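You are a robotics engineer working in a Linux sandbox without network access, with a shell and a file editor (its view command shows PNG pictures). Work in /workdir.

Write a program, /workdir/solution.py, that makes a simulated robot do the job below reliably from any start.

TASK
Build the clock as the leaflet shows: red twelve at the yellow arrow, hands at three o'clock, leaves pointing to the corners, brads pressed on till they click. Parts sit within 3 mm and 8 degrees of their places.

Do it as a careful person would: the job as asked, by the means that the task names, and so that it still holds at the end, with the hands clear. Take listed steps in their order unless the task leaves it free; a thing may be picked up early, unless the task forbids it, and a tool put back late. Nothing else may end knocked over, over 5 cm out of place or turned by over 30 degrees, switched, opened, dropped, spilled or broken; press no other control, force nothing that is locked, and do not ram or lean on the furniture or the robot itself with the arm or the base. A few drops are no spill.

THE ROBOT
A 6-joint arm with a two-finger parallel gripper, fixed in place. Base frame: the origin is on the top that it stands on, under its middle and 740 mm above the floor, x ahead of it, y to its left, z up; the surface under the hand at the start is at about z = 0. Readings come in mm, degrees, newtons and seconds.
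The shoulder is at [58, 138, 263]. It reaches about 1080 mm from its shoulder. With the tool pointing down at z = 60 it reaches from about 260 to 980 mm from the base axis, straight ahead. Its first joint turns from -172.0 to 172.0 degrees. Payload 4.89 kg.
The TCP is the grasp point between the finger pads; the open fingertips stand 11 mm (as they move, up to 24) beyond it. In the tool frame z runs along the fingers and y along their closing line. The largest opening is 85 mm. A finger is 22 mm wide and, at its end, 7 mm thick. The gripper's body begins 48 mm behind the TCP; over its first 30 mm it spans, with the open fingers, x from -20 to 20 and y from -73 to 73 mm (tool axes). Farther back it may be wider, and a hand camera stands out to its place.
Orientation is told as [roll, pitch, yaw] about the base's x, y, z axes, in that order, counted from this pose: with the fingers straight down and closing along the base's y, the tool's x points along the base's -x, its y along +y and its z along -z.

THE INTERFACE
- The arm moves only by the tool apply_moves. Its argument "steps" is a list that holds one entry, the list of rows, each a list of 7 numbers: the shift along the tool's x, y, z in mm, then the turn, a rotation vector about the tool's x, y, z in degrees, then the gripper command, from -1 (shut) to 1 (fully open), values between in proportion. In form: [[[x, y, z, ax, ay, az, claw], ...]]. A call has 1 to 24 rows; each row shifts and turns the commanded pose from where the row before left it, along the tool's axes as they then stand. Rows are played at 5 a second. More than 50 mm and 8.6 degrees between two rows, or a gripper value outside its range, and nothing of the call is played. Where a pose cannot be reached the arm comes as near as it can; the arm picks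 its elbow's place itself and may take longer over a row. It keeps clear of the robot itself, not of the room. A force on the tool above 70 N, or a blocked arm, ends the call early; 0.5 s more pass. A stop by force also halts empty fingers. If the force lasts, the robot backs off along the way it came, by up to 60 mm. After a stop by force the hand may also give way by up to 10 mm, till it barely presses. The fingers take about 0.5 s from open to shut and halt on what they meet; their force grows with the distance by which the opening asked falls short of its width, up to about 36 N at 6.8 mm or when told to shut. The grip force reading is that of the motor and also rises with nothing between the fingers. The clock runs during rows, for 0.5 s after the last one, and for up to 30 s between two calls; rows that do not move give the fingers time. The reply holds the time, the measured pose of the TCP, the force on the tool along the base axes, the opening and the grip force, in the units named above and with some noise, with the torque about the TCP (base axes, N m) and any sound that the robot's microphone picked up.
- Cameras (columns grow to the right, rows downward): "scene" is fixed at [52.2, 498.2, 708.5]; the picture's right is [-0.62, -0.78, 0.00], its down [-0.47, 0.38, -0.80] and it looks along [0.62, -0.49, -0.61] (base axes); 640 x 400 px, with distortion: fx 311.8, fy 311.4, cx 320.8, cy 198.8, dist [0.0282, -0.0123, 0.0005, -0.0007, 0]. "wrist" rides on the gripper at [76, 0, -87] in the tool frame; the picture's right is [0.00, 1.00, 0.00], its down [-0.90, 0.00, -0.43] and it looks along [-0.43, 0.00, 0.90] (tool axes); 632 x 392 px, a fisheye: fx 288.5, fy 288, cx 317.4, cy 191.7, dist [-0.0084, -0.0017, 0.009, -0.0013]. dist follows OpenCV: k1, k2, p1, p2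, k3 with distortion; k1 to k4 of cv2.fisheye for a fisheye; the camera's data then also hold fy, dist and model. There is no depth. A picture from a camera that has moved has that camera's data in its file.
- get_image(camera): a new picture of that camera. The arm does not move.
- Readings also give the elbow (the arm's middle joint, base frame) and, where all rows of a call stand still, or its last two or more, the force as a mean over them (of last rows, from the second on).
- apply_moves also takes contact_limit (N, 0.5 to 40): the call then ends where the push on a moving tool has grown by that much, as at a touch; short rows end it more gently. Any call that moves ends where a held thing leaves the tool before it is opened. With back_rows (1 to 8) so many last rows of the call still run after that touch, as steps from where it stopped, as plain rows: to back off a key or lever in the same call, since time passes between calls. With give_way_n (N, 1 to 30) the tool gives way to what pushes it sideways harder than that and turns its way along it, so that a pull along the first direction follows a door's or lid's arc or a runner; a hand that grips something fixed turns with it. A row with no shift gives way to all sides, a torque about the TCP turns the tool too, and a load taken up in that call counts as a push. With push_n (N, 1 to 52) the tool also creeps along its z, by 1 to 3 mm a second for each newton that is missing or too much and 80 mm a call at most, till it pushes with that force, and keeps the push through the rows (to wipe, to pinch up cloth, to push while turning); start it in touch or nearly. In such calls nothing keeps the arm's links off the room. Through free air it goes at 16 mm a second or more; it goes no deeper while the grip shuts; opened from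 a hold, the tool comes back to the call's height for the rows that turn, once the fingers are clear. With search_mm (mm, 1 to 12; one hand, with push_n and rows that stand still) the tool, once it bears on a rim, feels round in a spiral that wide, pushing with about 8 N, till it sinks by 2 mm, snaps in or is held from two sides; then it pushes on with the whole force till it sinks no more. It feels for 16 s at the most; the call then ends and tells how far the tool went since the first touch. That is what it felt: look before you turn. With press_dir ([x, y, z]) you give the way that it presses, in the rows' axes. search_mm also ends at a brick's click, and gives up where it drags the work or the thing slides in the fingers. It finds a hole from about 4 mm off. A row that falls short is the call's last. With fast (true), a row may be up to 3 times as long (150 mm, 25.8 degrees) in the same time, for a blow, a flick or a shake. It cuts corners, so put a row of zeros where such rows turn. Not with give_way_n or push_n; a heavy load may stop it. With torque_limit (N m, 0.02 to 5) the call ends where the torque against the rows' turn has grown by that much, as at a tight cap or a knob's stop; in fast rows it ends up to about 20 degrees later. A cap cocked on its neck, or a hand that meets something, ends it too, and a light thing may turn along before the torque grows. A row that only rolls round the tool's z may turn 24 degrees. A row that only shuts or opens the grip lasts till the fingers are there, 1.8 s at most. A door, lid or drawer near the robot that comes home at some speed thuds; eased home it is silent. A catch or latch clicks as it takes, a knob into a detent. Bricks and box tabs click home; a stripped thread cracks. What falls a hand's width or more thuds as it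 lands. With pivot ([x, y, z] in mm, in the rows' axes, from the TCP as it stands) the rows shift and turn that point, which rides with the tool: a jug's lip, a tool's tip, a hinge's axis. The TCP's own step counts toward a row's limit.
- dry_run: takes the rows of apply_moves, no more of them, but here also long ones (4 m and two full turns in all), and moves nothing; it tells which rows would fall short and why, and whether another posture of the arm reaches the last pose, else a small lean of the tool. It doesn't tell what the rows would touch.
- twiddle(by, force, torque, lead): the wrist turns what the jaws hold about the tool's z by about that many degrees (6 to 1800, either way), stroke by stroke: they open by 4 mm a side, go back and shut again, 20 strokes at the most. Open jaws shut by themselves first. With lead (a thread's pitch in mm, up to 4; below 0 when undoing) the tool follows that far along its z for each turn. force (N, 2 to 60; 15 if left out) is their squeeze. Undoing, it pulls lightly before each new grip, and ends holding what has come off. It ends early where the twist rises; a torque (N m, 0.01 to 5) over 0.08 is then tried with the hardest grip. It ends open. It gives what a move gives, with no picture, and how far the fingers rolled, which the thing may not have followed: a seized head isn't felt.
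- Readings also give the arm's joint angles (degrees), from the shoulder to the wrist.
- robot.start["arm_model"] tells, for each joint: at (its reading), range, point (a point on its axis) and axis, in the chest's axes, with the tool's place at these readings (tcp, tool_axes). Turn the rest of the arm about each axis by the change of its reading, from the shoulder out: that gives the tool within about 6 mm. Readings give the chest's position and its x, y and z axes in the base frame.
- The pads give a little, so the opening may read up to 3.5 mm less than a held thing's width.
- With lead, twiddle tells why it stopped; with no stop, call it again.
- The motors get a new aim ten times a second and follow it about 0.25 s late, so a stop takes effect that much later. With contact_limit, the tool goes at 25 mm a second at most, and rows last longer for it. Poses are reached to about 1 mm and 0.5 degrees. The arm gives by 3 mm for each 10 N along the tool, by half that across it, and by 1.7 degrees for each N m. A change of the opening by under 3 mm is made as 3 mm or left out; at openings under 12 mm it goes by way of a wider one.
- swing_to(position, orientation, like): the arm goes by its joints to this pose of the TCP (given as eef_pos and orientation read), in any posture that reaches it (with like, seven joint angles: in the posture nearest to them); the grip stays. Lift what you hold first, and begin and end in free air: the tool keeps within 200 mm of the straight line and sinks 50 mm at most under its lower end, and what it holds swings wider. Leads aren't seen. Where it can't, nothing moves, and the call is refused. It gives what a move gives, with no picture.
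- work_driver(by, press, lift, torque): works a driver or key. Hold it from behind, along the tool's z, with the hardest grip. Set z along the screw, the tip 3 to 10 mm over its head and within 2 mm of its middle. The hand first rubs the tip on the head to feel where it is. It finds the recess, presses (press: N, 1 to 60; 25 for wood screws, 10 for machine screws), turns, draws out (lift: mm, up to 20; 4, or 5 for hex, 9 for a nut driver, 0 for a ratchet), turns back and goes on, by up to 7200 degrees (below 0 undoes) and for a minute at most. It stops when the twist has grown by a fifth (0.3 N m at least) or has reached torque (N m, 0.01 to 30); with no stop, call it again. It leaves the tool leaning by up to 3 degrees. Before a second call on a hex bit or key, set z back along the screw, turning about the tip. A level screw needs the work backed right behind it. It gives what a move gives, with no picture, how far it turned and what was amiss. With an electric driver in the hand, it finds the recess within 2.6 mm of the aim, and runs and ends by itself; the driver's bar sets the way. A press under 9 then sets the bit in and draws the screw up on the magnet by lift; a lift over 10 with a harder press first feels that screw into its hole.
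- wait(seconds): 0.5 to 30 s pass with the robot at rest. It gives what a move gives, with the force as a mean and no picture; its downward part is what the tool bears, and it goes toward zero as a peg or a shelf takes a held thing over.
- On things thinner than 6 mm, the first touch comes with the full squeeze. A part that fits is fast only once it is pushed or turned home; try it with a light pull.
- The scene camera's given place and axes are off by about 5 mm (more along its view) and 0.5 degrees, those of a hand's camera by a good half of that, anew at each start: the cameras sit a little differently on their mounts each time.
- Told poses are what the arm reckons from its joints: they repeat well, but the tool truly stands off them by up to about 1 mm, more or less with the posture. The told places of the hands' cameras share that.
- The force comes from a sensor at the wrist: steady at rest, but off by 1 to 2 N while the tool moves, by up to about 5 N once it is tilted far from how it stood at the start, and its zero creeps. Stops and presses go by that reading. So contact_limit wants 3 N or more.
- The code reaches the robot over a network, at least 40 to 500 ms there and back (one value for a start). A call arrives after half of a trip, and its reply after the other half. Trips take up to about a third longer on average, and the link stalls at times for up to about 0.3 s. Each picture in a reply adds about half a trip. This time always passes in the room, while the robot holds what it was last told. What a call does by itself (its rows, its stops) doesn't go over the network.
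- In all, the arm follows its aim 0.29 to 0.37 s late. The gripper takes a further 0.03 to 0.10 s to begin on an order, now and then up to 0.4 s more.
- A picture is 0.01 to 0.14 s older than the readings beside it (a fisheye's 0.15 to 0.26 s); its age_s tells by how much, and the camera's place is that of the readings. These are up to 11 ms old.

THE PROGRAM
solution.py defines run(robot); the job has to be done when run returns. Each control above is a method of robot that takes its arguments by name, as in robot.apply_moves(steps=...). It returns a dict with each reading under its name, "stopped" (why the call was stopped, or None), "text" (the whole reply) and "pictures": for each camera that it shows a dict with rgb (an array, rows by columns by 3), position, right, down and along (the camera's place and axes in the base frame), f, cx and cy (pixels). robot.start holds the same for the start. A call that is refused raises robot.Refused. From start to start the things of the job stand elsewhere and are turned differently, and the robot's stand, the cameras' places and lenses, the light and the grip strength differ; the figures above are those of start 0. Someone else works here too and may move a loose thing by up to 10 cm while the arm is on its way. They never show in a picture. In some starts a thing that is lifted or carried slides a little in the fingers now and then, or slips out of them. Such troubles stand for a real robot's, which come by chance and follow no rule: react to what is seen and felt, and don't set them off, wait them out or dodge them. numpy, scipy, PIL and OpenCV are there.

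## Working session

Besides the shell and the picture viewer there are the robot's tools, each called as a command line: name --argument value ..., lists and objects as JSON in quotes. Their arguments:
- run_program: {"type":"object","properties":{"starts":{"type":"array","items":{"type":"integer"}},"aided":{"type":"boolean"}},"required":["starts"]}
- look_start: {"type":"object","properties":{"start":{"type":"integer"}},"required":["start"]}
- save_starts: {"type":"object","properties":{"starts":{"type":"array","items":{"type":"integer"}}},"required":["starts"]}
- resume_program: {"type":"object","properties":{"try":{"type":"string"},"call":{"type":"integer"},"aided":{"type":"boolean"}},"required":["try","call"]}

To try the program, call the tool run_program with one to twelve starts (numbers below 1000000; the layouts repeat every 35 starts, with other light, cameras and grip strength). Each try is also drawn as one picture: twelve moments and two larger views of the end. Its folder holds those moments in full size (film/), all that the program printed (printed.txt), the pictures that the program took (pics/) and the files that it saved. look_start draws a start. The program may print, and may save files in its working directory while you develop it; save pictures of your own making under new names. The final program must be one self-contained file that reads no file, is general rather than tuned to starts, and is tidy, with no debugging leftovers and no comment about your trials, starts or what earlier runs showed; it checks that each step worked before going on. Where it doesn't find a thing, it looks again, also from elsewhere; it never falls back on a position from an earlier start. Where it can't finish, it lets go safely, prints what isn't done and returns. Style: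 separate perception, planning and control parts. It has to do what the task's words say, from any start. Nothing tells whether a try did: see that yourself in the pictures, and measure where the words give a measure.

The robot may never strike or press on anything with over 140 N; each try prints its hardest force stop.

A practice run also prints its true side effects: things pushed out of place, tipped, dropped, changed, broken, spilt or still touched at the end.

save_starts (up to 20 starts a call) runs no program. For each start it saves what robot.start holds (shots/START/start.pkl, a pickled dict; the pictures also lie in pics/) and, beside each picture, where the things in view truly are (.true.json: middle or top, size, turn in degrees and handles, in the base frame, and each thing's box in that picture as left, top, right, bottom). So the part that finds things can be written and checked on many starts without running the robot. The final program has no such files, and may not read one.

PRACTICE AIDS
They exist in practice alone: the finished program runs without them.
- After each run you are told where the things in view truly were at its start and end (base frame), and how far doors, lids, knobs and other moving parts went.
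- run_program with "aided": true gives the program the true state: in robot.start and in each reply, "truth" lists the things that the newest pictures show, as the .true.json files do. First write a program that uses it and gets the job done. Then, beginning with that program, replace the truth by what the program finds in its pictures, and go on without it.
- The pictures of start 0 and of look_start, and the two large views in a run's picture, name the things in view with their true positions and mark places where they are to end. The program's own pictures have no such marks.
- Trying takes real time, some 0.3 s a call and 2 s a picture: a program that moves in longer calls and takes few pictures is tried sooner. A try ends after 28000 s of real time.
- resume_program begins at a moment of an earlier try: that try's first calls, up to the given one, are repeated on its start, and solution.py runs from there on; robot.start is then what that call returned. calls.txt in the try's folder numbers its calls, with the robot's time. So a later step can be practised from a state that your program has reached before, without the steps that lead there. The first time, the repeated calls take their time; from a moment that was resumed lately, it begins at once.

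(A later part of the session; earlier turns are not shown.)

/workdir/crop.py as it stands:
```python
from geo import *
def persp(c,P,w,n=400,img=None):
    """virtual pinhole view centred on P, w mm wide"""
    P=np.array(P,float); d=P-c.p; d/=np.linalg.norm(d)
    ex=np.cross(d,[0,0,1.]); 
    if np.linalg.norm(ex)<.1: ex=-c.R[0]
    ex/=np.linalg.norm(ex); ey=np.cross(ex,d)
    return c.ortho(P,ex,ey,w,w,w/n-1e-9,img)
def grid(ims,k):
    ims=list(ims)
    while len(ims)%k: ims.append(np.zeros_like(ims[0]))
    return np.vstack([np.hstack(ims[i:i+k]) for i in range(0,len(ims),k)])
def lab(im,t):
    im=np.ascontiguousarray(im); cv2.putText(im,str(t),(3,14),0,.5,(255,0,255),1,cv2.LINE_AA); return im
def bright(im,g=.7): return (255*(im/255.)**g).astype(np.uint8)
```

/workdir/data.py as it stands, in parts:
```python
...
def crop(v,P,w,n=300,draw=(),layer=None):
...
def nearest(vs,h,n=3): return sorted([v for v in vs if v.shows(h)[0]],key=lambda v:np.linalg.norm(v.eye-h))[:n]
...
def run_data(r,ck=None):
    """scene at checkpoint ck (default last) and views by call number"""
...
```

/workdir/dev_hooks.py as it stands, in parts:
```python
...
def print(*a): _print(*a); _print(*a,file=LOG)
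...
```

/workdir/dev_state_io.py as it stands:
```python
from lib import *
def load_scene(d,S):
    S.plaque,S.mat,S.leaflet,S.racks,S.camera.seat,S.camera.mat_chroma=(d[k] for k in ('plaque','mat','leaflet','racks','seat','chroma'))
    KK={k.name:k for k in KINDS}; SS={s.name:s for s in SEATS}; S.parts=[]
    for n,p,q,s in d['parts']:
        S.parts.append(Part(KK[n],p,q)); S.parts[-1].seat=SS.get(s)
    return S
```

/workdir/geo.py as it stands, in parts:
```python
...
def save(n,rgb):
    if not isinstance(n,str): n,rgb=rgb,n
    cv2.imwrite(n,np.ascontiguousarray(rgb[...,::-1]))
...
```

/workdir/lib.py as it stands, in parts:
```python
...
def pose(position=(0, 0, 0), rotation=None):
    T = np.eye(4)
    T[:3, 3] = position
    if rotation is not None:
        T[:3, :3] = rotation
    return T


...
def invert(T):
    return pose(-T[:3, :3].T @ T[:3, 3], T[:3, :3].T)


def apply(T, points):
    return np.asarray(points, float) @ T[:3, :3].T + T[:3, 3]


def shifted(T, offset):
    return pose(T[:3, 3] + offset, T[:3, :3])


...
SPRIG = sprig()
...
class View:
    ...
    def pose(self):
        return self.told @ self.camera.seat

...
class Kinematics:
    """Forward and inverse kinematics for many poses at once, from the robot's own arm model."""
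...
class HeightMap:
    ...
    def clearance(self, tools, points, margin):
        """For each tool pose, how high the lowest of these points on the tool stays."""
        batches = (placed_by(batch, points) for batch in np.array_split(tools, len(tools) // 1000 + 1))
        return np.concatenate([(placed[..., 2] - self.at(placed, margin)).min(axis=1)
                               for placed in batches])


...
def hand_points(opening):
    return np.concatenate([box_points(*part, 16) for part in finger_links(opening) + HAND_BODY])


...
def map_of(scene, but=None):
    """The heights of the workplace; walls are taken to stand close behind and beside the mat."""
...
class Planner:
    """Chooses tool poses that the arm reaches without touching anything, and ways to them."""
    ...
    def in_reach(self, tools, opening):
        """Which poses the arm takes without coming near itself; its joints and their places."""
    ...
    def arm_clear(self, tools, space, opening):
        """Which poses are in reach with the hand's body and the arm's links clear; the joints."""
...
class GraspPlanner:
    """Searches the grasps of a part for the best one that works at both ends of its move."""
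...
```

run_program --starts '[0,2,4,7,8,9]' --aided true

```text
start 0: the program ran to its end; ended at 1431 s after 675 calls; force stops 0; side effects: none; picture: runs/031_start0/film.png
truly, at the start (base frame, mm): clock plaque middle [477.0, 88.0, 35.0], turned -135.0 degrees; cream dial ring middle [318.0, -85.0, 12.0], turned -95.0 degrees; short hour hand middle [600.0, 253.0, 13.0], turned -45.0 degrees; long minute hand middle [667.0, 320.0, 12.0], turned -45.0 degrees; gold gear middle [718.0, 131.0, 14.0], turned -135.0 degrees; teal gear middle [654.0, 194.0, 14.0], turned -135.0 degrees; orange gear middle [935.0, 229.0, 10.0], turned -53.0 degrees; wooden bobbin middle [822.0, 325.0, 15.0], turned -94.0 degrees; white gear middle [788.0, 125.0, 14.0], turned -36.0 degrees; wooden bobbin middle [779.0, 258.0, 15.0], turned -85.0 degrees; red cast flower middle [421.0, -180.0, 28.0], turned -135.0 degrees; yellow cast flower middle [326.0, -356.0, 16.0], turned -49.0 degrees; red cast flower middle [458.0, -240.0, 16.0], turned -134.0 degrees; blue cast flower middle [497.0, -111.0, 18.0], turned -89.0 degrees; green leaf sprig middle [236.0, 85.0, 12.0], turned -71.0 degrees; green leaf sprig middle [422.0, -306.0, 14.0], turned 5.0 degrees
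truly, at the end (base frame, mm): clock plaque middle [477.0, 89.0, 35.0], turned -135.0 degrees; cream dial ring middle [477.0, 88.0, 32.0], turned -136.0 degrees; short hour hand middle [467.0, 80.0, 43.0], turned 136.0 degrees; long minute hand middle [493.0, 72.0, 51.0], turned -136.0 degrees; gold gear middle [582.0, 120.0, 34.0], turned -136.0 degrees; teal gear middle [503.0, 197.0, 34.0], turned -122.0 degrees; orange gear middle [537.0, 153.0, 47.0], turned -8.0 degrees; wooden bobbin middle [537.0, 153.0, 35.0], turned -97.0 degrees; white gear middle [564.0, 78.0, 47.0], turned -82.0 degrees; wooden bobbin middle [564.0, 78.0, 35.0], turned -99.0 degrees; red cast flower middle [427.0, 0.0, 30.0], turned -121.0 degrees; yellow cast flower middle [390.0, 38.0, 30.0], turned 140.0 degrees; red cast flower middle [386.0, 94.0, 30.0], turned 180.0 degrees; blue cast flower middle [482.0, -2.0, 30.0], turned -50.0 degrees; green leaf sprig middle [335.0, 65.0, 28.0], turned 92.0 degrees; silver brad middle [477.0, 89.0, 63.0], turned -55.0 degrees
yellow flower: the part does not seem to lie as it did
lower red flower: the hand found no way to the part
lower red flower: the hand found no way to the part
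lower red flower: the hand found no way to the part
lower red flower: the hand found no way to the part
upper leaves: the jaws did not close on the part as planned
lower leaves: the jaws did not close on the part as planned
BUILT

start 2: the program ran to its end; ended at 862 s after 379 calls; force stops 0; side effects: none; picture: runs/031_start2/film.png
truly, at the start (base frame, mm): clock plaque middle [442.0, 53.0, 35.0], turned -135.0 degrees; cream dial ring middle [283.0, -120.0, 12.0], turned -95.0 degrees; short hour hand middle [565.0, 218.0, 13.0], turned -45.0 degrees; long minute hand middle [632.0, 285.0, 12.0], turned -45.0 degrees; gold gear middle [682.0, 95.0, 14.0], turned -135.0 degrees; teal gear middle [619.0, 159.0, 14.0], turned -135.0 degrees; orange gear middle [801.0, 92.0, 10.0], turned 66.0 degrees; wooden bobbin middle [725.0, 176.0, 15.0], turned -49.0 degrees; white gear middle [822.0, 240.0, 14.0], turned -67.0 degrees; wooden bobbin middle [740.0, 231.0, 15.0], turned 14.0 degrees; red cast flower middle [385.0, -216.0, 28.0], turned -135.0 degrees; yellow cast flower middle [323.0, -377.0, 16.0], turned 35.0 degrees; red cast flower middle [354.0, -309.0, 24.0], turned 159.0 degrees; blue cast flower middle [435.0, -166.0, 28.0], turned -135.0 degrees; green leaf sprig middle [173.0, -193.0, 26.0], turned 135.0 degrees; green leaf sprig middle [223.0, -243.0, 26.0], turned 135.0 degrees
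truly, at the end (base frame, mm): clock plaque middle [442.0, 53.0, 35.0], turned -135.0 degrees; cream dial ring middle [443.0, 53.0, 32.0], turned -136.0 degrees; short hour hand middle [431.0, 45.0, 43.0], turned 128.0 degrees; long minute hand middle [458.0, 36.0, 51.0], turned -135.0 degrees; gold gear middle [548.0, 85.0, 34.0], turned -136.0 degrees; teal gear middle [468.0, 162.0, 34.0], turned -136.0 degrees; orange gear middle [502.0, 118.0, 47.0], turned 171.0 degrees; white gear middle [529.0, 43.0, 47.0], turned -67.0 degrees; red cast flower middle [385.0, -216.0, 28.0], turned -135.0 degrees; yellow cast flower middle [323.0, -377.0, 16.0], turned 35.0 degrees; red cast flower middle [354.0, -309.0, 24.0], turned 159.0 degrees; blue cast flower middle [435.0, -166.0, 28.0], turned -135.0 degrees; green leaf sprig middle [173.0, -193.0, 26.0], turned 135.0 degrees; green leaf sprig middle [223.0, -243.0, 26.0], turned 135.0 degrees; silver brad middle [618.0, 56.0, 14.0], turned 93.0 degrees; silver brad middle [599.0, 10.0, 14.0], turned -102.0 degrees
white gear: the part does not seem to lie as it did
minute hand: the part did not go into its seat
FAILED no loose minute hand is to be found

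start 4: the program ran to its end; ended at 529 s after 239 calls; force stops 0; side effects: none; picture: runs/031_start4/film.png
truly, at the start (base frame, mm): clock plaque middle [442.0, 53.0, 35.0], turned -135.0 degrees; cream dial ring middle [283.0, -120.0, 12.0], turned -95.0 degrees; short hour hand middle [565.0, 218.0, 13.0], turned -45.0 degrees; long minute hand middle [632.0, 285.0, 12.0], turned -45.0 degrees; gold gear middle [693.0, 109.0, 14.0], turned -34.0 degrees; teal gear middle [588.0, 167.0, 14.0], turned -38.0 degrees; orange gear middle [766.0, 225.0, 14.0], turned 53.0 degrees; wooden bobbin middle [782.0, 112.0, 15.0], turned -98.0 degrees; white gear middle [876.0, 234.0, 10.0], turned -94.0 degrees; wooden bobbin middle [800.0, 286.0, 15.0], turned 138.0 degrees; red cast flower middle [385.0, -216.0, 28.0], turned -135.0 degrees; yellow cast flower middle [253.0, -369.0, 16.0], turned 126.0 degrees; red cast flower middle [353.0, -336.0, 16.0], turned 80.0 degrees; blue cast flower middle [450.0, -130.0, 24.0], turned 167.0 degrees; green leaf sprig middle [173.0, -193.0, 26.0], turned 135.0 degrees; green leaf sprig middle [215.0, -271.0, 19.0], turned 107.0 degrees
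truly, at the end (base frame, mm): clock plaque middle [442.0, 53.0, 35.0], turned -135.0 degrees; cream dial ring middle [442.0, 53.0, 32.0], turned -135.0 degrees; short hour hand middle [432.0, 44.0, 43.0], turned 135.0 degrees; long minute hand middle [458.0, 36.0, 51.0], turned -136.0 degrees; gold gear middle [547.0, 85.0, 34.0], turned -34.0 degrees; teal gear middle [468.0, 162.0, 34.0], turned -39.0 degrees; orange gear middle [502.0, 118.0, 47.0], turned 53.0 degrees; wooden bobbin middle [503.0, 117.0, 35.0], turned -97.0 degrees; white gear middle [529.0, 43.0, 47.0], turned -158.0 degrees; red cast flower middle [385.0, -216.0, 28.0], turned -135.0 degrees; yellow cast flower middle [253.0, -369.0, 16.0], turned 126.0 degrees; red cast flower middle [353.0, -336.0, 16.0], turned 80.0 degrees; blue cast flower middle [450.0, -130.0, 24.0], turned 167.0 degrees; green leaf sprig middle [173.0, -193.0, 26.0], turned 135.0 degrees; green leaf sprig middle [215.0, -271.0, 19.0], turned 107.0 degrees; silver brad middle [590.0, 54.0, 14.0], turned 73.0 degrees
white gear: the part has slipped out of the fingers
brad of the teal gear: the hand found no way to the part
brad of the teal gear: the hand found no way to the part
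brad of the teal gear: the hand found no way to the part
brad of the teal gear: the hand found no way to the part
brad of the teal gear: the hand found no way to the part
brad of the teal gear: the hand found no way to the part
brad of the teal gear: the hand found no way to the part
brad of the teal gear: the hand found no way to the part
brad of the teal gear: the hand found no way to the part
brad of the teal gear: the hand found no way to the part
brad of the teal gear: the hand found no way to the part
brad of the teal gear: the hand found no way to the part
brad of the teal gear: the hand found no way to the part
brad of the teal gear: the hand found no way to the part
brad of the teal gear: the hand found no way to the part
brad of the teal gear: the hand found no way to the part
FAILED the brad of the teal gear could not be put in place

start 7: the program ran to its end; ended at 1237 s after 619 calls; force stops 0; side effects: none; picture: runs/031_start7/film.png
truly, at the start (base frame, mm): clock plaque middle [442.0, 53.0, 35.0], turned -135.0 degrees; cream dial ring middle [283.0, -120.0, 12.0], turned -95.0 degrees; short hour hand middle [565.0, 218.0, 13.0], turned -45.0 degrees; long minute hand middle [631.0, 285.0, 12.0], turned -45.0 degrees; gold gear middle [652.0, 91.0, 14.0], turned 28.0 degrees; teal gear middle [601.0, 157.0, 14.0], turned 80.0 degrees; orange gear middle [735.0, 262.0, 14.0], turned -34.0 degrees; wooden bobbin middle [866.0, 156.0, 7.0], turned -46.0 degrees; white gear middle [762.0, 106.0, 14.0], turned 142.0 degrees; wooden bobbin middle [623.0, 227.0, 15.0], turned 153.0 degrees; red cast flower middle [315.0, -364.0, 16.0], turned 97.0 degrees; yellow cast flower middle [265.0, -296.0, 24.0], turned -132.0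 degrees; red cast flower middle [336.0, -265.0, 28.0], turned -69.0 degrees; blue cast flower middle [435.0, -166.0, 28.0], turned -135.0 degrees; green leaf sprig middle [173.0, -193.0, 26.0], turned 135.0 degrees; green leaf sprig middle [374.0, -332.0, 14.0], turned -95.0 degrees
truly, at the end (base frame, mm): clock plaque middle [442.0, 53.0, 35.0], turned -135.0 degrees; cream dial ring middle [442.0, 52.0, 32.0], turned -135.0 degrees; gold gear middle [548.0, 85.0, 34.0], turned 29.0 degrees; orange gear middle [503.0, 118.0, 47.0], turned -34.0 degrees; white gear middle [530.0, 43.0, 47.0], turned 98.0 degrees; wooden bobbin middle [530.0, 43.0, 35.0], turned 142.0 degrees; red cast flower middle [353.0, 57.0, 30.0], turned 98.0 degrees; yellow cast flower middle [355.0, 2.0, 30.0], turned -28.0 degrees; red cast flower middle [394.0, -36.0, 30.0], turned -83.0 degrees; green leaf sprig middle [374.0, -332.0, 14.0], turned -95.0 degrees; silver brad middle [503.0, 117.0, 60.0], turned -5.0 degrees; silver brad middle [530.0, 43.0, 60.0], turned 84.0 degrees; silver brad middle [548.0, 85.0, 47.0], turned 17.0 degrees; flower holder middle [361.0, -241.0, 17.0], turned -135.0 degrees; leaf holder middle [208.0, -211.0, 17.0], turned -43.0 degrees; clock leaflet middle [654.0, -159.0, 133.0], turned -135.0 degrees
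brad of the orange gear: the part does not seem to lie as it did
upper leaves: the jaws did not close on the part as planned
lower leaves: there is no way to grip the part
lower leaves: there is no way to grip the part
lower leaves: there is no way to grip the part
lower leaves: there is no way to grip the part
lower leaves: there is no way to grip the part
lower leaves: there is no way to grip the part
lower leaves: there is no way to grip the part
lower leaves: there is no way to grip the part
lower leaves: there is no way to grip the part
lower leaves: there is no way to grip the part
lower leaves: there is no way to grip the part
lower leaves: there is no way to grip the part
lower leaves: there is no way to grip the part
lower leaves: there is no way to grip the part
lower leaves: there is no way to grip the part
lower leaves: there is no way to grip the part
FAILED the lower leaves could not be put in place

start 8: the program ran to its end; ended at 1031 s after 579 calls; force stops 0; side effects: none; picture: runs/031_start8/film.png
truly, at the start (base frame, mm): clock plaque middle [477.0, 88.0, 35.0], turned -135.0 degrees; cream dial ring middle [318.0, -85.0, 12.0], turned -95.0 degrees; short hour hand middle [600.0, 253.0, 13.0], turned -45.0 degrees; long minute hand middle [667.0, 320.0, 12.0], turned -45.0 degrees; gold gear middle [718.0, 131.0, 14.0], turned -135.0 degrees; teal gear middle [619.0, 228.0, 14.0], turned 54.0 degrees; orange gear middle [795.0, 195.0, 14.0], turned -23.0 degrees; wooden bobbin middle [815.0, 334.0, 15.0], turned -30.0 degrees; white gear middle [905.0, 244.0, 14.0], turned -4.0 degrees; wooden bobbin middle [745.0, 243.0, 15.0], turned 0.0 degrees; red cast flower middle [443.0, -272.0, 16.0], turned 168.0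 degrees; yellow cast flower middle [306.0, -313.0, 24.0], turned -165.0 degrees; red cast flower middle [378.0, -337.0, 16.0], turned 15.0 degrees; blue cast flower middle [470.0, -131.0, 28.0], turned -135.0 degrees; green leaf sprig middle [209.0, -158.0, 26.0], turned 135.0 degrees; green leaf sprig middle [274.0, -259.0, 22.0], turned 58.0 degrees
truly, at the end (base frame, mm): clock plaque middle [478.0, 88.0, 35.0], turned -135.0 degrees; cream dial ring middle [478.0, 87.0, 32.0], turned -135.0 degrees; short hour hand middle [467.0, 79.0, 43.0], turned 134.0 degrees; long minute hand middle [494.0, 72.0, 51.0], turned -135.0 degrees; gold gear middle [583.0, 120.0, 34.0], turned -136.0 degrees; teal gear middle [504.0, 197.0, 34.0], turned 68.0 degrees; orange gear middle [538.0, 152.0, 47.0], turned -23.0 degrees; white gear middle [565.0, 78.0, 47.0], turned -6.0 degrees; red cast flower middle [388.0, 93.0, 30.0], turned 167.0 degrees; yellow cast flower middle [390.0, 37.0, 30.0], turned -105.0 degrees; red cast flower middle [428.0, -1.0, 30.0], turned 46.0 degrees; blue cast flower middle [483.0, -2.0, 30.0], turned -90.0 degrees; green leaf sprig middle [452.0, -55.0, 28.0], turned 178.0 degrees; green leaf sprig middle [344.0, 47.0, 26.0], turned 134.0 degrees; silver brad middle [504.0, 196.0, 47.0], turned -107.0 degrees; silver brad middle [478.0, 88.0, 63.0], turned -154.0 degrees
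lower leaves: the part is not in its seat
lower leaves: there is no way to grip the part
lower leaves: there is no way to grip the part
lower leaves: there is no way to grip the part
lower leaves: there is no way to grip the part
lower leaves: there is no way to grip the part
lower leaves: there is no way to grip the part
lower leaves: there is no way to grip the part
lower leaves: there is no way to grip the part
lower leaves: there is no way to grip the part
lower leaves: there is no way to grip the part
lower leaves: there is no way to grip the part
lower leaves: there is no way to grip the part
lower leaves: there is no way to grip the part
lower leaves: there is no way to grip the part
lower leaves: there is no way to grip the part
FAILED the lower leaves could not be put in place

start 9: the program ran to its end; ended at 1251 s after 592 calls; force stops 0; side effects: none; picture: runs/031_start9/film.png
truly, at the start (base frame, mm): clock plaque middle [513.0, 124.0, 35.0], turned -135.0 degrees; cream dial ring middle [354.0, -49.0, 12.0], turned -95.0 degrees; short hour hand middle [635.0, 289.0, 12.0], turned -45.0 degrees; long minute hand middle [702.0, 356.0, 12.0], turned -45.0 degrees; gold gear middle [753.0, 166.0, 14.0], turned -135.0 degrees; teal gear middle [657.0, 275.0, 15.0], turned 41.0 degrees; orange gear middle [856.0, 395.0, 11.0], turned 17.0 degrees; wooden bobbin middle [788.0, 253.0, 15.0], turned 176.0 degrees; white gear middle [916.0, 266.0, 14.0], turned 105.0 degrees; wooden bobbin middle [740.0, 343.0, 15.0], turned 150.0 degrees; red cast flower middle [425.0, -272.0, 16.0], turned -160.0 degrees; yellow cast flower middle [272.0, -227.0, 24.0], turned -51.0 degrees; red cast flower middle [302.0, -307.0, 16.0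], turned -149.0 degrees; blue cast flower middle [506.0, -95.0, 28.0], turned -135.0 degrees; green leaf sprig middle [244.0, -122.0, 26.0], turned 135.0 degrees; green leaf sprig middle [494.0, -213.0, 14.0], turned 117.0 degrees
truly, at the end (base frame, mm): clock plaque middle [513.0, 124.0, 35.0], turned -135.0 degrees; cream dial ring middle [514.0, 123.0, 32.0], turned -136.0 degrees; short hour hand middle [504.0, 115.0, 43.0], turned 134.0 degrees; long minute hand middle [529.0, 107.0, 51.0], turned -136.0 degrees; gold gear middle [618.0, 155.0, 34.0], turned -136.0 degrees; teal gear middle [539.0, 232.0, 34.0], turned 42.0 degrees; orange gear middle [573.0, 189.0, 47.0], turned -10.0 degrees; wooden bobbin middle [600.0, 114.0, 35.0], turned 173.0 degrees; white gear middle [600.0, 114.0, 47.0], turned 105.0 degrees; wooden bobbin middle [572.0, 188.0, 35.0], turned 126.0 degrees; red cast flower middle [464.0, 35.0, 30.0], turned -116.0 degrees; yellow cast flower middle [426.0, 73.0, 30.0], turned -52.0 degrees; red cast flower middle [423.0, 129.0, 30.0], turned -96.0 degrees; blue cast flower middle [519.0, 33.0, 30.0], turned -90.0 degrees; green leaf sprig middle [488.0, -19.0, 28.0], turned 178.0 degrees; green leaf sprig middle [494.0, -213.0, 14.0], turned 117.0 degrees
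brad of the hands: the part has slipped out of the fingers
lower leaves: there is no way to grip the part
lower leaves: there is no way to grip the part
lower leaves: there is no way to grip the part
lower leaves: there is no way to grip the part
lower leaves: there is no way to grip the part
lower leaves: there is no way to grip the part
lower leaves: there is no way to grip the part
lower leaves: there is no way to grip the part
lower leaves: there is no way to grip the part
lower leaves: there is no way to grip the part
lower leaves: there is no way to grip the part
lower leaves: there is no way to grip the part
lower leaves: there is no way to grip the part
lower leaves: there is no way to grip the part
lower leaves: there is no way to grip the part
lower leaves: there is no way to grip the part
FAILED the lower leaves could not be put in place
```

```bash
cd /workdir; cat src/h_space.py src/g_kinematics.py
```

```text
# ======================================================================================
# Planning: free space, routes and viewpoints.
# ======================================================================================

class HeightMap:
    """The workplace as a map of heights, to test tool poses against."""

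    ORIGIN, SIZE = np.array([-400.0, -1000.0]), (2000, 1700)
    COARSE = 5
    TALL = 2000.0

    def __init__(self):
        self.heights = np.zeros(self.SIZE, np.float32)
        self._widened = {}

    def add(self, triangles):
        """Raises the map to the highest corner of each triangle."""
        corners = (triangles[..., :2] - self.ORIGIN).round().astype(np.int32)
        low = np.clip(corners.min(axis=(0, 1)), 0, None)
        high = np.maximum(corners.max(axis=(0, 1)) + 1, low)
        region = self.heights[low[1]:high[1], low[0]:high[0]]
        if region.size:
            layer, tops = np.zeros_like(region), triangles[..., 2].max(axis=1)
            for k in np.argsort(tops):
                cv2.fillConvexPoly(layer, corners[k] - low, float(tops[k]))
            np.maximum(region, layer, out=region)
        self._widened.clear()

    def at(self, points, margin=0):
        """The greatest height within the margin of each point."""
        cell = 1 if margin < 8 else self.COARSE
        if margin not in self._widened:
            heights = self.heights
            if cell > 1:
                heights = cv2.dilate(heights, np.ones((cell, cell), np.uint8))
                heights = np.ascontiguousarray(heights[cell // 2::cell, cell // 2::cell])
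            size = 2 * round(margin / cell) + 1
            self._widened[margin] = cv2.dilate(
                heights, cv2.getStructuringElement(cv2.MORPH_ELLIPSE, (size, size)))
        heights = self._widened[margin]
        index = ((points[..., :2] - self.ORIGIN + 0.5) / cell).astype(int)
        return heights[np.clip(index[..., 1], 0, heights.shape[0] - 1),
                       np.clip(index[..., 0], 0, heights.shape[1] - 1)]

    def clearance(self, tools, points, margin):
        """For each tool pose, how high the lowest of these points on the tool stays."""
        batches = (placed_by(batch, points) for batch in np.array_split(tools, len(tools) // 1000 + 1))
        return np.concatenate([(placed[..., 2] - self.at(placed, margin)).min(axis=1)
                               for placed in batches])


def pad_points(opening, gap=0.0):
    """Points on the fingertips, all the way from this opening to one that is a gap wider a side."""
    half, tip = opening / 2, fingertip(opening)
    pads = both_sides((-11, half, tip - 38), (11, half + 7 + gap, tip))
    points = np.concatenate([box_points(*pad, 3.2) for pad in pads])
    return points[(np.abs(points[:, 0]) > 10.9) | (points[:, 2] > tip - 0.1)]


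def hand_points(opening):
    return np.concatenate([box_points(*part, 16) for part in finger_links(opening) + HAND_BODY])


def placed_by(tools, points):
    return points @ tools[:, :3, :3].transpose(0, 2, 1) + tools[:, None, :3, 3]


def nearest_to_segment(points, start, end):
    """For each row, the least distance of its points from its segment."""
    along, points = (end - start)[:, None], points - start[:, None]
    share = np.clip(np.sum(points * along, axis=2) / np.sum(along * along, axis=2), 0, 1)
    return np.linalg.norm(points - share[..., None] * along, axis=2).min(axis=1)


def map_of(scene, but=None):
    """The heights of the workplace; walls are taken to stand close behind and beside the mat."""
    space = HeightMap()
    space.add(stand_triangles())
    if scene.mat is not None:
        x, y = MAT_HALF
        space.add(apply(scene.mat, sheet(rectangle(MAT_HALF))))
        for low, high in (((-2000, y + 230), (2000, 2000)), ((-2000, -y), (-x - 200, 2000))):
            space.add(apply(scene.mat, box((*low, 0), (*high, HeightMap.TALL))))
        (width, length), lean = LEAFLET_HALF, np.radians(LEAFLET_LEAN)
        for up in np.arange(0, 2 * length, 8.0):
            space.add(apply(scene.leaflet, box(
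                (-width - 2, up * np.sin(lean) - 2, 0),
                (width + 2, 2 * length * np.sin(lean) + 30, 6 + (up + 8) * np.cos(lean)))))
    if scene.plaque is not None:
        space.add(apply(scene.plaque, np.concatenate(PLAQUE_SOLID)))
    for T, half in zip(scene.racks, RACK_HALVES):
        space.add(apply(T, rack_solid(half)))
    for part in scene.parts:
        if part is not but:
            space.add(part.solid)
    return space


class Planner:
    """Chooses tool poses that the arm reaches without touching anything, and ways to them."""

    LINK_RADIUS = 62
    UNSEEN = 48.0    # how high a part may reach that lies where none is known

    def __init__(self, kinematics):
        self.kinematics = kinematics

    def in_reach(self, tools, opening):
        """Which poses the arm takes without coming near itself; its joints and their places."""
        joints, good = self.kinematics.inverse(tools)
        _, points, axes = self.kinematics.forward(joints)
        hand = placed_by(tools, hand_points(opening))
        wrist = np.stack([tools[:, :3, 3] - length * tools[:, :3, 2]
                          for length in (170, 205, 245, 280)] + [points[:, 4]], axis=1)
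        elbow = points[:, 2] + 131 * axes[:, 1]
        for start, end, room in ((points[:, 0], points[:, 1], 143), (points[:, 1], elbow, 135)):
            good &= nearest_to_segment(hand, start, end) > 90
            good &= nearest_to_segment(wrist, start, end) > room
        return good, joints, points

    def arm_clear(self, tools, space, opening):
        """Which poses are in reach with the hand's body and the arm's links clear; the joints."""
        good = space.clearance(tools, hand_points(opening), 10) > 4
        joints = np.tile(self.kinematics.home, (len(tools), 1))
        if good.any():
            reached, joints[good], points = self.in_reach(tools[good], opening)
            elbow, wrist = points[:, 2], points[:, 3]
            behind = [tools[good, :3, 3] - length * tools[good, :3, 2] for length in (190, 245)]
            links = np.stack([wrist + share * (elbow - wrist) for share in np.linspace(0, 1, 6)]
                             + [points[:, 4]] + behind, axis=1)
            room = links[..., 2] - space.at(links, self.LINK_RADIUS)
            good[good] = reached & (room.min(axis=1) > self.LINK_RADIUS)
        return good, joints

    def pose_clear(self, tools, space, opening, gap, load=np.zeros((0, 3))):
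        """As arm_clear, with the fingertips and their load at least the gap above everything."""
        good, joints = self.arm_clear(tools, space, opening)
        return good & (space.clearance(tools, np.vstack([pad_points(opening), load]), 5) > gap), joints

    def sweep(self, start, goal):
        """Poses from start to goal, turning the way round that the last joint allows."""
        joints = self.kinematics.inverse(np.array([start, goal]))[0]
        swing = joints[1] - joints[0]
        spin = swing[0] - swing[-1]
        spin += wrap(yaw_of(goal) - yaw_of(start) - spin)
        lean = angle(start[:3, 2], goal[:3, 2])
        count = int(max(distance(start, goal) / 36, np.hypot(spin, lean) / 6.5)) + 1
        return np.array([tool_pose(start[:3, 3] + share * (goal[:3, 3] - start[:3, 3]),
                                   yaw_of(start) + share * spin,
                                   start[:3, 2] + share * (goal[:3, 2] - start[:3, 2]))
                         for share in np.linspace(0, 1, count + 1)[1:]])

    def route(self, start, goal, space, opening, gap, load=np.zeros((0, 3))):
        """The lowest free way between two poses: straight, over the top, or by way of the middle."""
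        def lifted(T, height):
            return shifted(T, max(0, height - T[2, 3]) * Z)

        def middle(T):
            base = self.kinematics.points[0] * (1, 1, 0)
            position = base + 400 * unit((T[:3, 3] - base) * (1, 1, 0)) + T[2, 3] * Z
            return tool_pose(position, yaw_of(T))

        ways = [[]]
        for heights in ((75, 95, 115, 140), (175, 215, 335)):
            ends = [(lifted(start, height), lifted(goal, height)) for height in heights]
            ways += [[up, down] for up, down in ends]
            for up, down in ends[1:]:
                ways += [[up, middle(up), down], [up, middle(down), down],
                         [up, middle(up), middle(down), down], [middle(up), middle(down)],
                         [middle(up), down], [up, middle(down)]]
        tips = np.vstack([pad_points(opening), load])
        least = min(gap, space.clearance(np.array([start, goal]), tips, 5).min() - 1)
        for stations in ways:
            stations = [start] + stations + [goal]
            way = np.concatenate([self.sweep(a, b) for a, b in zip(stations, stations[1:])])
            fine = np.array([blend(a, b, share) for a, b in zip([start, *way], way)
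                             for share in (0.25, 0.5, 0.75, 1)])
            aside = np.minimum(*(np.linalg.norm((fine - end)[:, :2, 3], axis=1) for end in (start, goal)))
            low = placed_by(fine, tips)[..., 2].min(axis=1) < self.UNSEEN
            if ((space.clearance(fine, tips, 5) < np.where(aside > 15, gap, least))
                    | (low & (aside > 15))).any():
                continue
            good, joints = self.arm_clear(way, space, opening)
            rising = [np.linalg.norm((T - start)[:2, 3]) + np.linalg.norm(turn_between(T, start)) < 8
                      for T in way]
            if any(rising):
                good[rising], joints[rising], _ = self.in_reach(way[rising], opening)
            if good.all() and np.abs(np.diff(joints, axis=0))[1:].max(initial=0) < 40:
                return way
        return None

    def viewpoint(self, target, reach, space, opening, gap, now, wish=None, unlike=()):
        """A tool pose from which the hand camera sees the target from about that far.

        wish is the line of sight that is preferred; those in unlike are to be avoided."""
        candidates, costs, sights = [], [], []
        for yaw in np.arange(-180, 180, 15.0):
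            forward, left = turn(Z, yaw) @ X, turn(Z, yaw) @ Y
            for pitch, roll in ((0, 0), (12, 0), (25, 0), (40, 0), (-14, 0), (-28, 0), (-42, 0),
                                (0, 20), (0, -20), (-20, 20), (-20, -20), (20, 20), (20, -20)):
                direction = -Z + np.tan(np.radians(pitch)) * forward + np.tan(np.radians(roll)) * left
                T = tool_pose((0, 0, 0), yaw, direction)
                for slant, longer in ((28, 1), (10, 1), (22, 1.25), (0, 1.25), (10, 1.6)):
                    sight = T[:3, :3] @ turn(Y, -slant) @ Z
                    position = target - longer * reach * sight - T[:3, :3] @ CAMERA_PLACE
                    candidates.append(shifted(T, position))
                    sights.append(sight)
                    costs.append(np.hypot(pitch, roll) / 30 + 4 * (longer - 1) + (28 - slant) / 60)
        candidates, costs, sights = np.array(candidates), np.array(costs), np.array(sights)
        costs += np.abs(wrap(yaw_of(candidates) - yaw_of(now))) / 250
        costs += np.clip(angle(sights, -Z) - 45, 0, None) / 8
        if wish is not None:
            costs += angle(sights, wish) / 12
        for other in unlike:
            costs += np.clip(42 - angle(sights, other), 0, None) / 8
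        for back in (25, 45, 70):
            blocker = target - back * sights
            costs += 3 * (space.at(blocker) > blocker[:, 2] + 2)
        order = np.argsort(costs)
        for batch in np.array_split(order, 12):
            good = self.pose_clear(candidates[batch], space, opening, gap)[0]
            yield from candidates[batch[good]]
class Kinematics:
    """Forward and inverse kinematics for many poses at once, from the robot's own arm model."""

    MARGIN = np.array([5, 5, 4.8, 5, 5, 7])

    def __init__(self, start):
        model = start["arm_model"]
        chest = pose(start["chest position"], np.array(start["chest axes"]).T)
        self.used = np.flatnonzero(np.linalg.norm(model["axis"], axis=1) > 0.5)
        self.axes = unit(np.array(model["axis"])[self.used]) @ chest[:3, :3].T
        self.points = apply(chest, np.array(model["point"])[self.used])
        self.home = np.array(model["at"])[self.used]
        self.limits = np.array(model["range"])[self.used]
        self.tool = chest @ pose(model["tcp"], np.array(model["tool_axes"]).T)

    def forward(self, joints):
        """Tool poses, and a point on and the direction of each joint's axis."""
        T = np.tile(np.eye(4), (len(joints), 1, 1))
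        points, axes = [], []
        for axis, point, change in zip(self.axes, self.points, (joints - self.home).T):
            points.append(T[:, :3, :3] @ point + T[:, :3, 3])
            axes.append(T[:, :3, :3] @ axis)
            step = np.tile(np.eye(4), (len(joints), 1, 1))
            step[:, :3, :3] = Rotation.from_rotvec(np.radians(change)[:, None] * axis).as_matrix()
            step[:, :3, 3] = point - step[:, :3, :3] @ point
            T = T @ step
        return T @ self.tool, np.stack(points, axis=1), np.stack(axes, axis=1)

    def inverse(self, tools):
        """Joint angles for tool poses, in the posture of the start, and which are in reach."""
        joints = np.tile(self.home, (len(tools), 1))
        offset, at_home = (tools[:, :3, 3] - self.points[0]).T, self.tool[:3, 3] - self.points[0]
        swing = heading(offset) - heading(at_home)
        joints[:, 0] += swing
        joints[:, -1] += wrap(swing - yaw_of(tools) + yaw_of(self.tool))
        low, high = self.limits[:, 0] + self.MARGIN, self.limits[:, 1] - self.MARGIN
        lever = 250.0
        for _ in range(24):
            now, points, axes = self.forward(joints)
            twist = Rotation.from_matrix(tools[:, :3, :3] @ now[:, :3, :3].transpose(0, 2, 1))
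            error = np.hstack([tools[:, :3, 3] - now[:, :3, 3], lever * twist.as_rotvec()])
            if np.abs(error).max() < 0.2:
                break
            J = np.concatenate([np.cross(axes, now[:, None, :3, 3] - points), lever * axes], axis=2)
            step = np.degrees(np.linalg.solve(J @ J.transpose(0, 2, 1) + 60 * np.eye(6),
                                              J @ error[..., None])[..., 0])
            joints += step / np.maximum(1, np.abs(step).max(axis=1, keepdims=True) / 20)
            joints[:, :-1] = np.clip(joints[:, :-1], low[:-1], high[:-1])
        joints[:, -1] = wrap(joints[:, -1])
        in_range = (joints[:, -1] > low[-1]) & (joints[:, -1] < high[-1])
        return joints, in_range & (np.abs(error).max(axis=1) < 1)


def yaw_of(tools):
    """The turn of tool poses about their own axis, counted from the upright pose."""
    R = tools[..., :3, :3] @ TOOL_DOWN
    return np.degrees(np.arctan2(R[..., 1, 0] - R[..., 0, 1], R[..., 0, 0] + R[..., 1, 1]))


def tool_pose(position, yaw, direction=-Z):
    """A tool that points in a direction and is turned by yaw about it."""
    return pose(position, turn_onto(-Z, direction) @ turn(Z, yaw) @ TOOL_DOWN)
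```

```bash
cd /workdir && sed -n '/== #.* brad of the teal/,$p' runs/031_start4/log.txt | cut -c1-230 | head -12; echo; sed -n '/== #.* lower red/,/== #.* upper leaves/p' runs/031_start0/log.txt | cut -c1-230 | head -20; echo; sed -n '/== #.* lower leaves/,$p' runs/031_start9/log.txt | cut -c1-230 | head -8
```

```text
== #233 brad of the teal gear t=495 cpu=125
    233 take brad [528.77 -47.17   8.81] 0.0 w 16 5.5 tilt 0.0 0.09 tip [0.  0.  0.5] short 0.0
brad of the teal gear: the hand found no way to the part
    234 take brad [528.77 -47.17   8.81] 0.0 w 16 5.5 tilt 0.0 0.09 tip [0.  0.  0.5] short 0.0
brad of the teal gear: the hand found no way to the part
    234 take brad [563.43 -36.53   9.27] 0.0 w 16 5.5 tilt 0.0 0.09 tip [0.  0.  0.5] short 0.0
brad of the teal gear: the hand found no way to the part
    234 take brad [563.43 -36.53   9.27] 0.0 w 16 5.5 tilt 0.0 0.09 tip [0.  0.  0.5] short 0.0
brad of the teal gear: the hand found no way to the part
    234 take brad [597.39  -2.81   8.79] 0.0 w 16 5.5 tilt 0.0 0.09 tip [0.  0.  0.5] short 0.0
brad of the teal gear: the hand found no way to the part
    234 take brad [597.39  -2.81   8.79] 0.0 w 16 5.5 tilt 0.0 0.09 tip [0.  0.  0.5] short 0.0

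== #442 lower red flower t=908 cpu=132
    442 take red flower [ 456.47 -240.45   14.64] 0.0 w 35 5.5 tilt 18.0 17.95 tip [2.32 0.   4.87] short 0.0
   #444  [395.3, -20.8, 86.4] F [0.4, 0.0, 0.0] op 46.3 0.0 {'out of reach, approached as far as the arm can': "row 3 (row 3: the arm would meet the robot's body; short by 13.0 mm and 2.0 degrees)"}
lower red flower: the hand found no way to the part
    444 take red flower [ 456.47 -240.45   14.64] 0.0 w 35 5.5 tilt 18.0 18.03 tip [2.01 1.16 4.87] short 0.0
   #445  [395.5, -21.9, 85.4] F [-0.1, 0.8, -0.5] op 46.3 0.0 {'out of reach, approached as far as the arm can': "row 1 (row 1: the arm would meet the robot's body; short by 17.0 mm and 5.0 degrees)"}
lower red flower: the hand found no way to the part
    445 take red flower [ 456.47 -240.45   14.64] 0.0 w 35 5.5 tilt 24.0 24.11 tip [1.32 2.29 6.06] short 0.0
   #446  [395.5, -21.9, 85.4] F [-0.4, 0.3, -0.6] op 46.3 0.0 {'out of reach, approached as far as the arm can': "row 2 (row 2: the arm would meet the robot's body; short by 13.0 mm and 6.0 degrees)"}
lower red flower: the hand found no way to the part
    446 take red flower [ 456.47 -240.45   14.64] 0.0 w 35 5.5 tilt 30.0 24.0 tip [ 2.3  -2.3   6.37] short 0.0
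   #447  [395.5, -21.9, 85.4] F [0.2, 0.5, -0.8] op 46.3 0.1 {'out of reach, approached as far as the arm can': "row 2 (row 2: the arm would meet the robot's body; short by 34.0 mm and 2.0 degrees)"}
lower red flower: the hand found no way to the part
    447 take red flower [ 456.47 -240.45   14.64] 0.0 w 35 5.5 tilt 42.0 12.0 tip [3.55 0.95 7.91] short 0.0
    449 measure 1.13 [-1.19 -0.29 -0.67] 0.0
    449 measured [-1.28 -0.31 -0.64] [-0.  0.  0.] T:[ 2.8  0.8 -0. ] yaw+0.0 tilt 0/0
    452 grip 35.1 35.4 [-0.14  0.29 -0.01]
    455 set down [619.32 254.65  20.59] 53.6
    462 take red flower [620.36 253.77  18.03] 53.17 w 35 5.5 tilt 29.19 23.99 tip [1.77 0.47 7.89] short 0.0
    465 measure 1.25 [ 0.19  0.17 -0.38] 0.55

== #503 lower leaves t=1004 cpu=130
lower leaves: there is no way to grip the part
lower leaves: there is no way to grip the part
lower leaves: there is no way to grip the part
lower leaves: there is no way to grip the part
lower leaves: there is no way to grip the part
lower leaves: there is no way to grip the part
lower leaves: there is no way to grip the part
```

```bash
cd /workdir && ls runs/031_start4 runs/031_start4/pics | head -14; tail -8 runs/031_start4/calls.txt | cut -c1-250; cat > t_a.py <<'E'
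import lib; lib.note=lambda *a:None
from data import *
def planner(V): return Planner(Kinematics(V.C[max(V.C)]['start']))
S,V=run_data('031_start4',233); P=planner(V); v=V[V.numbers[-1]]; print(V.numbers[-3:],v.tool,v.opening)
sp=map_of(S); T=v.tool
for op in (85,27):
  for h in (0,30,60,100,150):
    t=shifted(T,h*Z)[None]; print(op,h,P.in_reach(t,op)[:2],P.arm_clear(t,sp,op)[0],sp.clearance(t,hand_points(op),10))
E
OMP_NUM_THREADS=1 python3 t_a.py
```

```text
runs/031_start4:
calls.txt
ck.pkl
film
film.png
log.txt
pics
printed.txt
solution.py

runs/031_start4/pics:
000_scene.json
000_scene.png
000_wrist.json
232 493.0 s get_image
233 494.6 s apply_moves
234 497.1 s apply_moves
235 507.7 s apply_moves
236 512.0 s apply_moves
237 525.3 s apply_moves
238 526.5 s apply_moves
239 528.6 s apply_moves
[225, 227, 232] [[  0.92  -0.4   -0.   440.5 ]
 [ -0.4   -0.92   0.    52.6 ]
 [ -0.01  -0.    -1.   108.2 ]
 [  0.     0.     0.     1.  ]] 21.1
85 0 (array([False]), array([[ -12.65,    7.45,  140.93,  148.1 ,   89.84, -169.36]])) [False] [80.23]
85 30 (array([False]), array([[ -12.65,    2.28,  139.28,  141.28,   89.84, -169.36]])) [False] [110.23]
85 60 (array([False]), array([[ -12.67,   -2.27,  137.24,  134.69,   89.85, -169.37]])) [False] [140.23]
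85 100 (array([False]), array([[ -12.65,   -7.31,  133.94,  126.35,   89.85, -169.36]])) [False] [180.23]
85 150 (array([False]), array([[ -12.65,  -12.07,  129.07,  116.72,   89.85, -169.35]])) [False] [230.23]
27 0 (array([False]), array([[ -12.65,    7.45,  140.93,  148.1 ,   89.84, -169.36]])) [False] [59.64]
27 30 (array([False]), array([[ -12.65,    2.28,  139.28,  141.28,   89.84, -169.36]])) [False] [89.64]
27 60 (array([False]), array([[ -12.67,   -2.27,  137.24,  134.69,   89.85, -169.37]])) [False] [119.64]
27 100 (array([False]), array([[ -12.65,   -7.31,  133.94,  126.35,   89.85, -169.36]])) [False] [159.64]
27 150 (array([False]), array([[ -12.65,  -12.07,  129.07,  116.72,   89.85, -169.35]])) [False] [209.64]
```

```bash
cd /workdir && sed -n '/== #.* minute hand/,$p' runs/031_start2/log.txt | cut -c1-200 | head -70
```

```text
== #219 minute hand t=463 cpu=107
    219 take minute hand [614.7  268.42   7.39] 0.0 w 14 5.5 tilt 0.0 0.08 tip [0. 0. 2.] short 0.0
    223 measure 1.51 [-0.24 -0.7  -0.71] 0.21
    223 measured [ 0.11 -0.09  0.61] [ 0.   -0.   -0.17] T:[ 0.9  0.3 -0.3] yaw-0.1 tilt 0/0
    227 grip 13.2 20.5 [ 0.1  -0.18 -0.21]
    231 plaque 0.71 [-0.13 -0.57  0.17]
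    233 plaque 0.68 [ 0.2   0.25 -0.12]
    233 before T:[-0.4  2.3 -0.4] yaw-6.2 tilt 0/0
    233 in hand 0.54 0.56 [-0.12  0.15  0.  ] -6.44 [ 1.09  0.17 -1.38] [ 0.25 -4.49 -7.2 ]
    233 after  T:[ 0.2 -0.3 -0.4] yaw+0.2 tilt 0/0
    235 above [-0.22 -0.33]
    236 height 13.82 1.6 [ 0.  -0.2 -0.1]
    238 set down [441.65  52.11  46.5 ] 0.36
minute hand: the part did not go into its seat
FAILED no loose minute hand is to be found
== #377 end t=858 cpu=190
```

```bash
cd /workdir && grep -h "height" runs/031_*/log.txt | awk '{ if ($3>$4+1.5) print }' | cut -c1-100 | head -50; cat > t_a.py <<'E'
import lib; lib.note=lambda *a:None
from data import *
import time
def planner(V): return Planner(Kinematics(V.C[max(V.C)]['start']))
ims=[]
for r in ('031_start7','031_start8','031_start9'):
    S,V=run_data(r); P=planner(V); G=GraspPlanner(P)
    sp=[p for p in S.parts if p.kind is SPRIG and p.seat is None][0]
    print(r,sp.pose.round(2)[:3],sp.quality,sp.tilt,apply(invert(S.mat),sp.middle),apply(invert(S.leaflet),sp.middle))
    vs=[V[n] for n in V.numbers[-4:]]
    for v in nearest(vs,sp.middle,1): ims+= [crop(v,sp.middle,260,400),crop(v,sp.middle,80,400,[(SPRIG,sp.pose)])]
save('v/a.png',grid(ims[::2]+ims[1::2],3))
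E
OMP_NUM_THREADS=1 python3 t_a.py
```

```text
    198 height 20.65 1.6 [0.4 0.6 1.1]
    199 height 19.95 1.6 [ 0.  -0.5 -0.5]
    200 height 10.85 1.6 [ 0.2 -0.5 -0.4]
    392 height 9.3 1.6 [ 0.  -1.4  0.7]
    393 height 8.0 1.6 [ 0.3  0.1 -0.5]
    429 height 12.64 1.6 [-0.3 -0.1  0.1]
    435 height 10.83 1.6 [ 0.4 -0.8  0.9]
    436 height 8.03 1.6 [ 0.  -0.2 -0.5]
    437 height 7.43 1.6 [ 0.1  0.1 -0.3]
    516 height 14.99 6.13 [ 0.  -0.3  0.5]
    521 height 14.89 6.32 [ 0.1  0.2 -0.5]
    527 height 14.83 6.66 [-0.2  0.3 -0.5]
    532 height 14.95 7.43 [ 0.3  0.5 -0.4]
    617 height 14.95 1.6 [-0.9  0.4 -0.4]
    622 height 11.9 1.6 [-1.2  0.3 -0.6]
    629 height 11.35 1.6 [-0.5  0.2 -0.8]
    630 height 10.05 1.6 [-0.9 -0.3 -0.4]
    631 height 9.35 1.6 [-0.3  0.  -0.4]
    632 height 8.35 1.6 [-0.5  0.4  0.2]
    236 height 13.82 1.6 [ 0.  -0.2 -0.1]
    92 height 29.76 1.6 [-0.8 -0.6 -1. ]
    97 height 11.03 1.6 [-0.1 -0.1  0.4]
    132 height 10.34 1.6 [ 0.  -0.2  0. ]
    133 height 9.44 1.6 [-0.8  0.2 -0.2]
    134 height 8.54 1.6 [-0.4  0.1  0.4]
    150 height 18.07 1.6 [ 0.2  0.3 -0.6]
    194 height 17.47 1.6 [-0.3 -0.1 -0.2]
    223 height 24.48 1.6 [-0.3 -0.2  0.2]
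    230 height 15.04 1.6 [ 0.  -0.2 -0.7]
    231 height 13.34 1.6 [ 0.6 -0.4 -1.1]
    351 height 5.14 1.6 [-0.4  0.7  0.7]
    405 height 13.19 1.6 [-0.8 -0.4 -0.1]
    410 height 14.23 2.03 [ 0.1 -0.2  0.1]
    433 height 15.24 1.6 [ 0.1 -0.3  0.5]
    454 height 14.22 1.6 [0.1 0.3 0.5]
    461 height 13.32 1.6 [-0.2  0.1  0. ]
    485 height 18.45 1.6 [-0.1 -0.1  0.1]
    490 height 3.39 1.6 [ 0.2  1.  -0.6]
    84 height 28.9 1.6 [-0.5  0.  -0.5]
    89 height 13.33 1.6 [-0.3  0.  -0.5]
    437 height 12.58 1.6 [ 0.5 -0.1 -0.7]
    442 height 13.96 1.6 [ 0.   0.3 -0.2]
    448 height 16.44 1.62 [0.2 0.1 0.8]
    453 height 10.93 1.6 [-0.3  0.   0.5]
    499 height 12.75 6.24 [0.1 0.3 0.5]
    431 height 10.53 1.6 [ 0.  -0.5 -0.5]
    499 height 4.88 1.6 [0.5 0.1 0.1]
031_start7 [[  -0.07   -0.08   -0.99  375.44]
 [  -0.5    -0.86    0.11 -320.36]
 [  -0.86    0.51    0.02    7.06]] 1.3027914313315274 88.70916840985582 [319.94 188.3    3.73] [320.41  15.25  11.73]
031_start8 [[ -0.52  -0.46  -0.72 350.03]
 [  0.54   0.48  -0.69  38.81]
 [  0.66  -0.75   0.01  36.1 ]] 1.2480448358014515 89.65067757270053 [127.86 -91.33  21.38] [ 127.9  -264.59   29.38]
031_start9 [[  -0.23   -0.35    0.91  500.88]
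 [   0.45    0.79    0.42 -224.6 ]
 [  -0.86    0.51   -0.02    8.13]] 1.1988112529186403 91.42036767140351 [248.29 201.43   4.61] [248.02  27.92  12.61]
```

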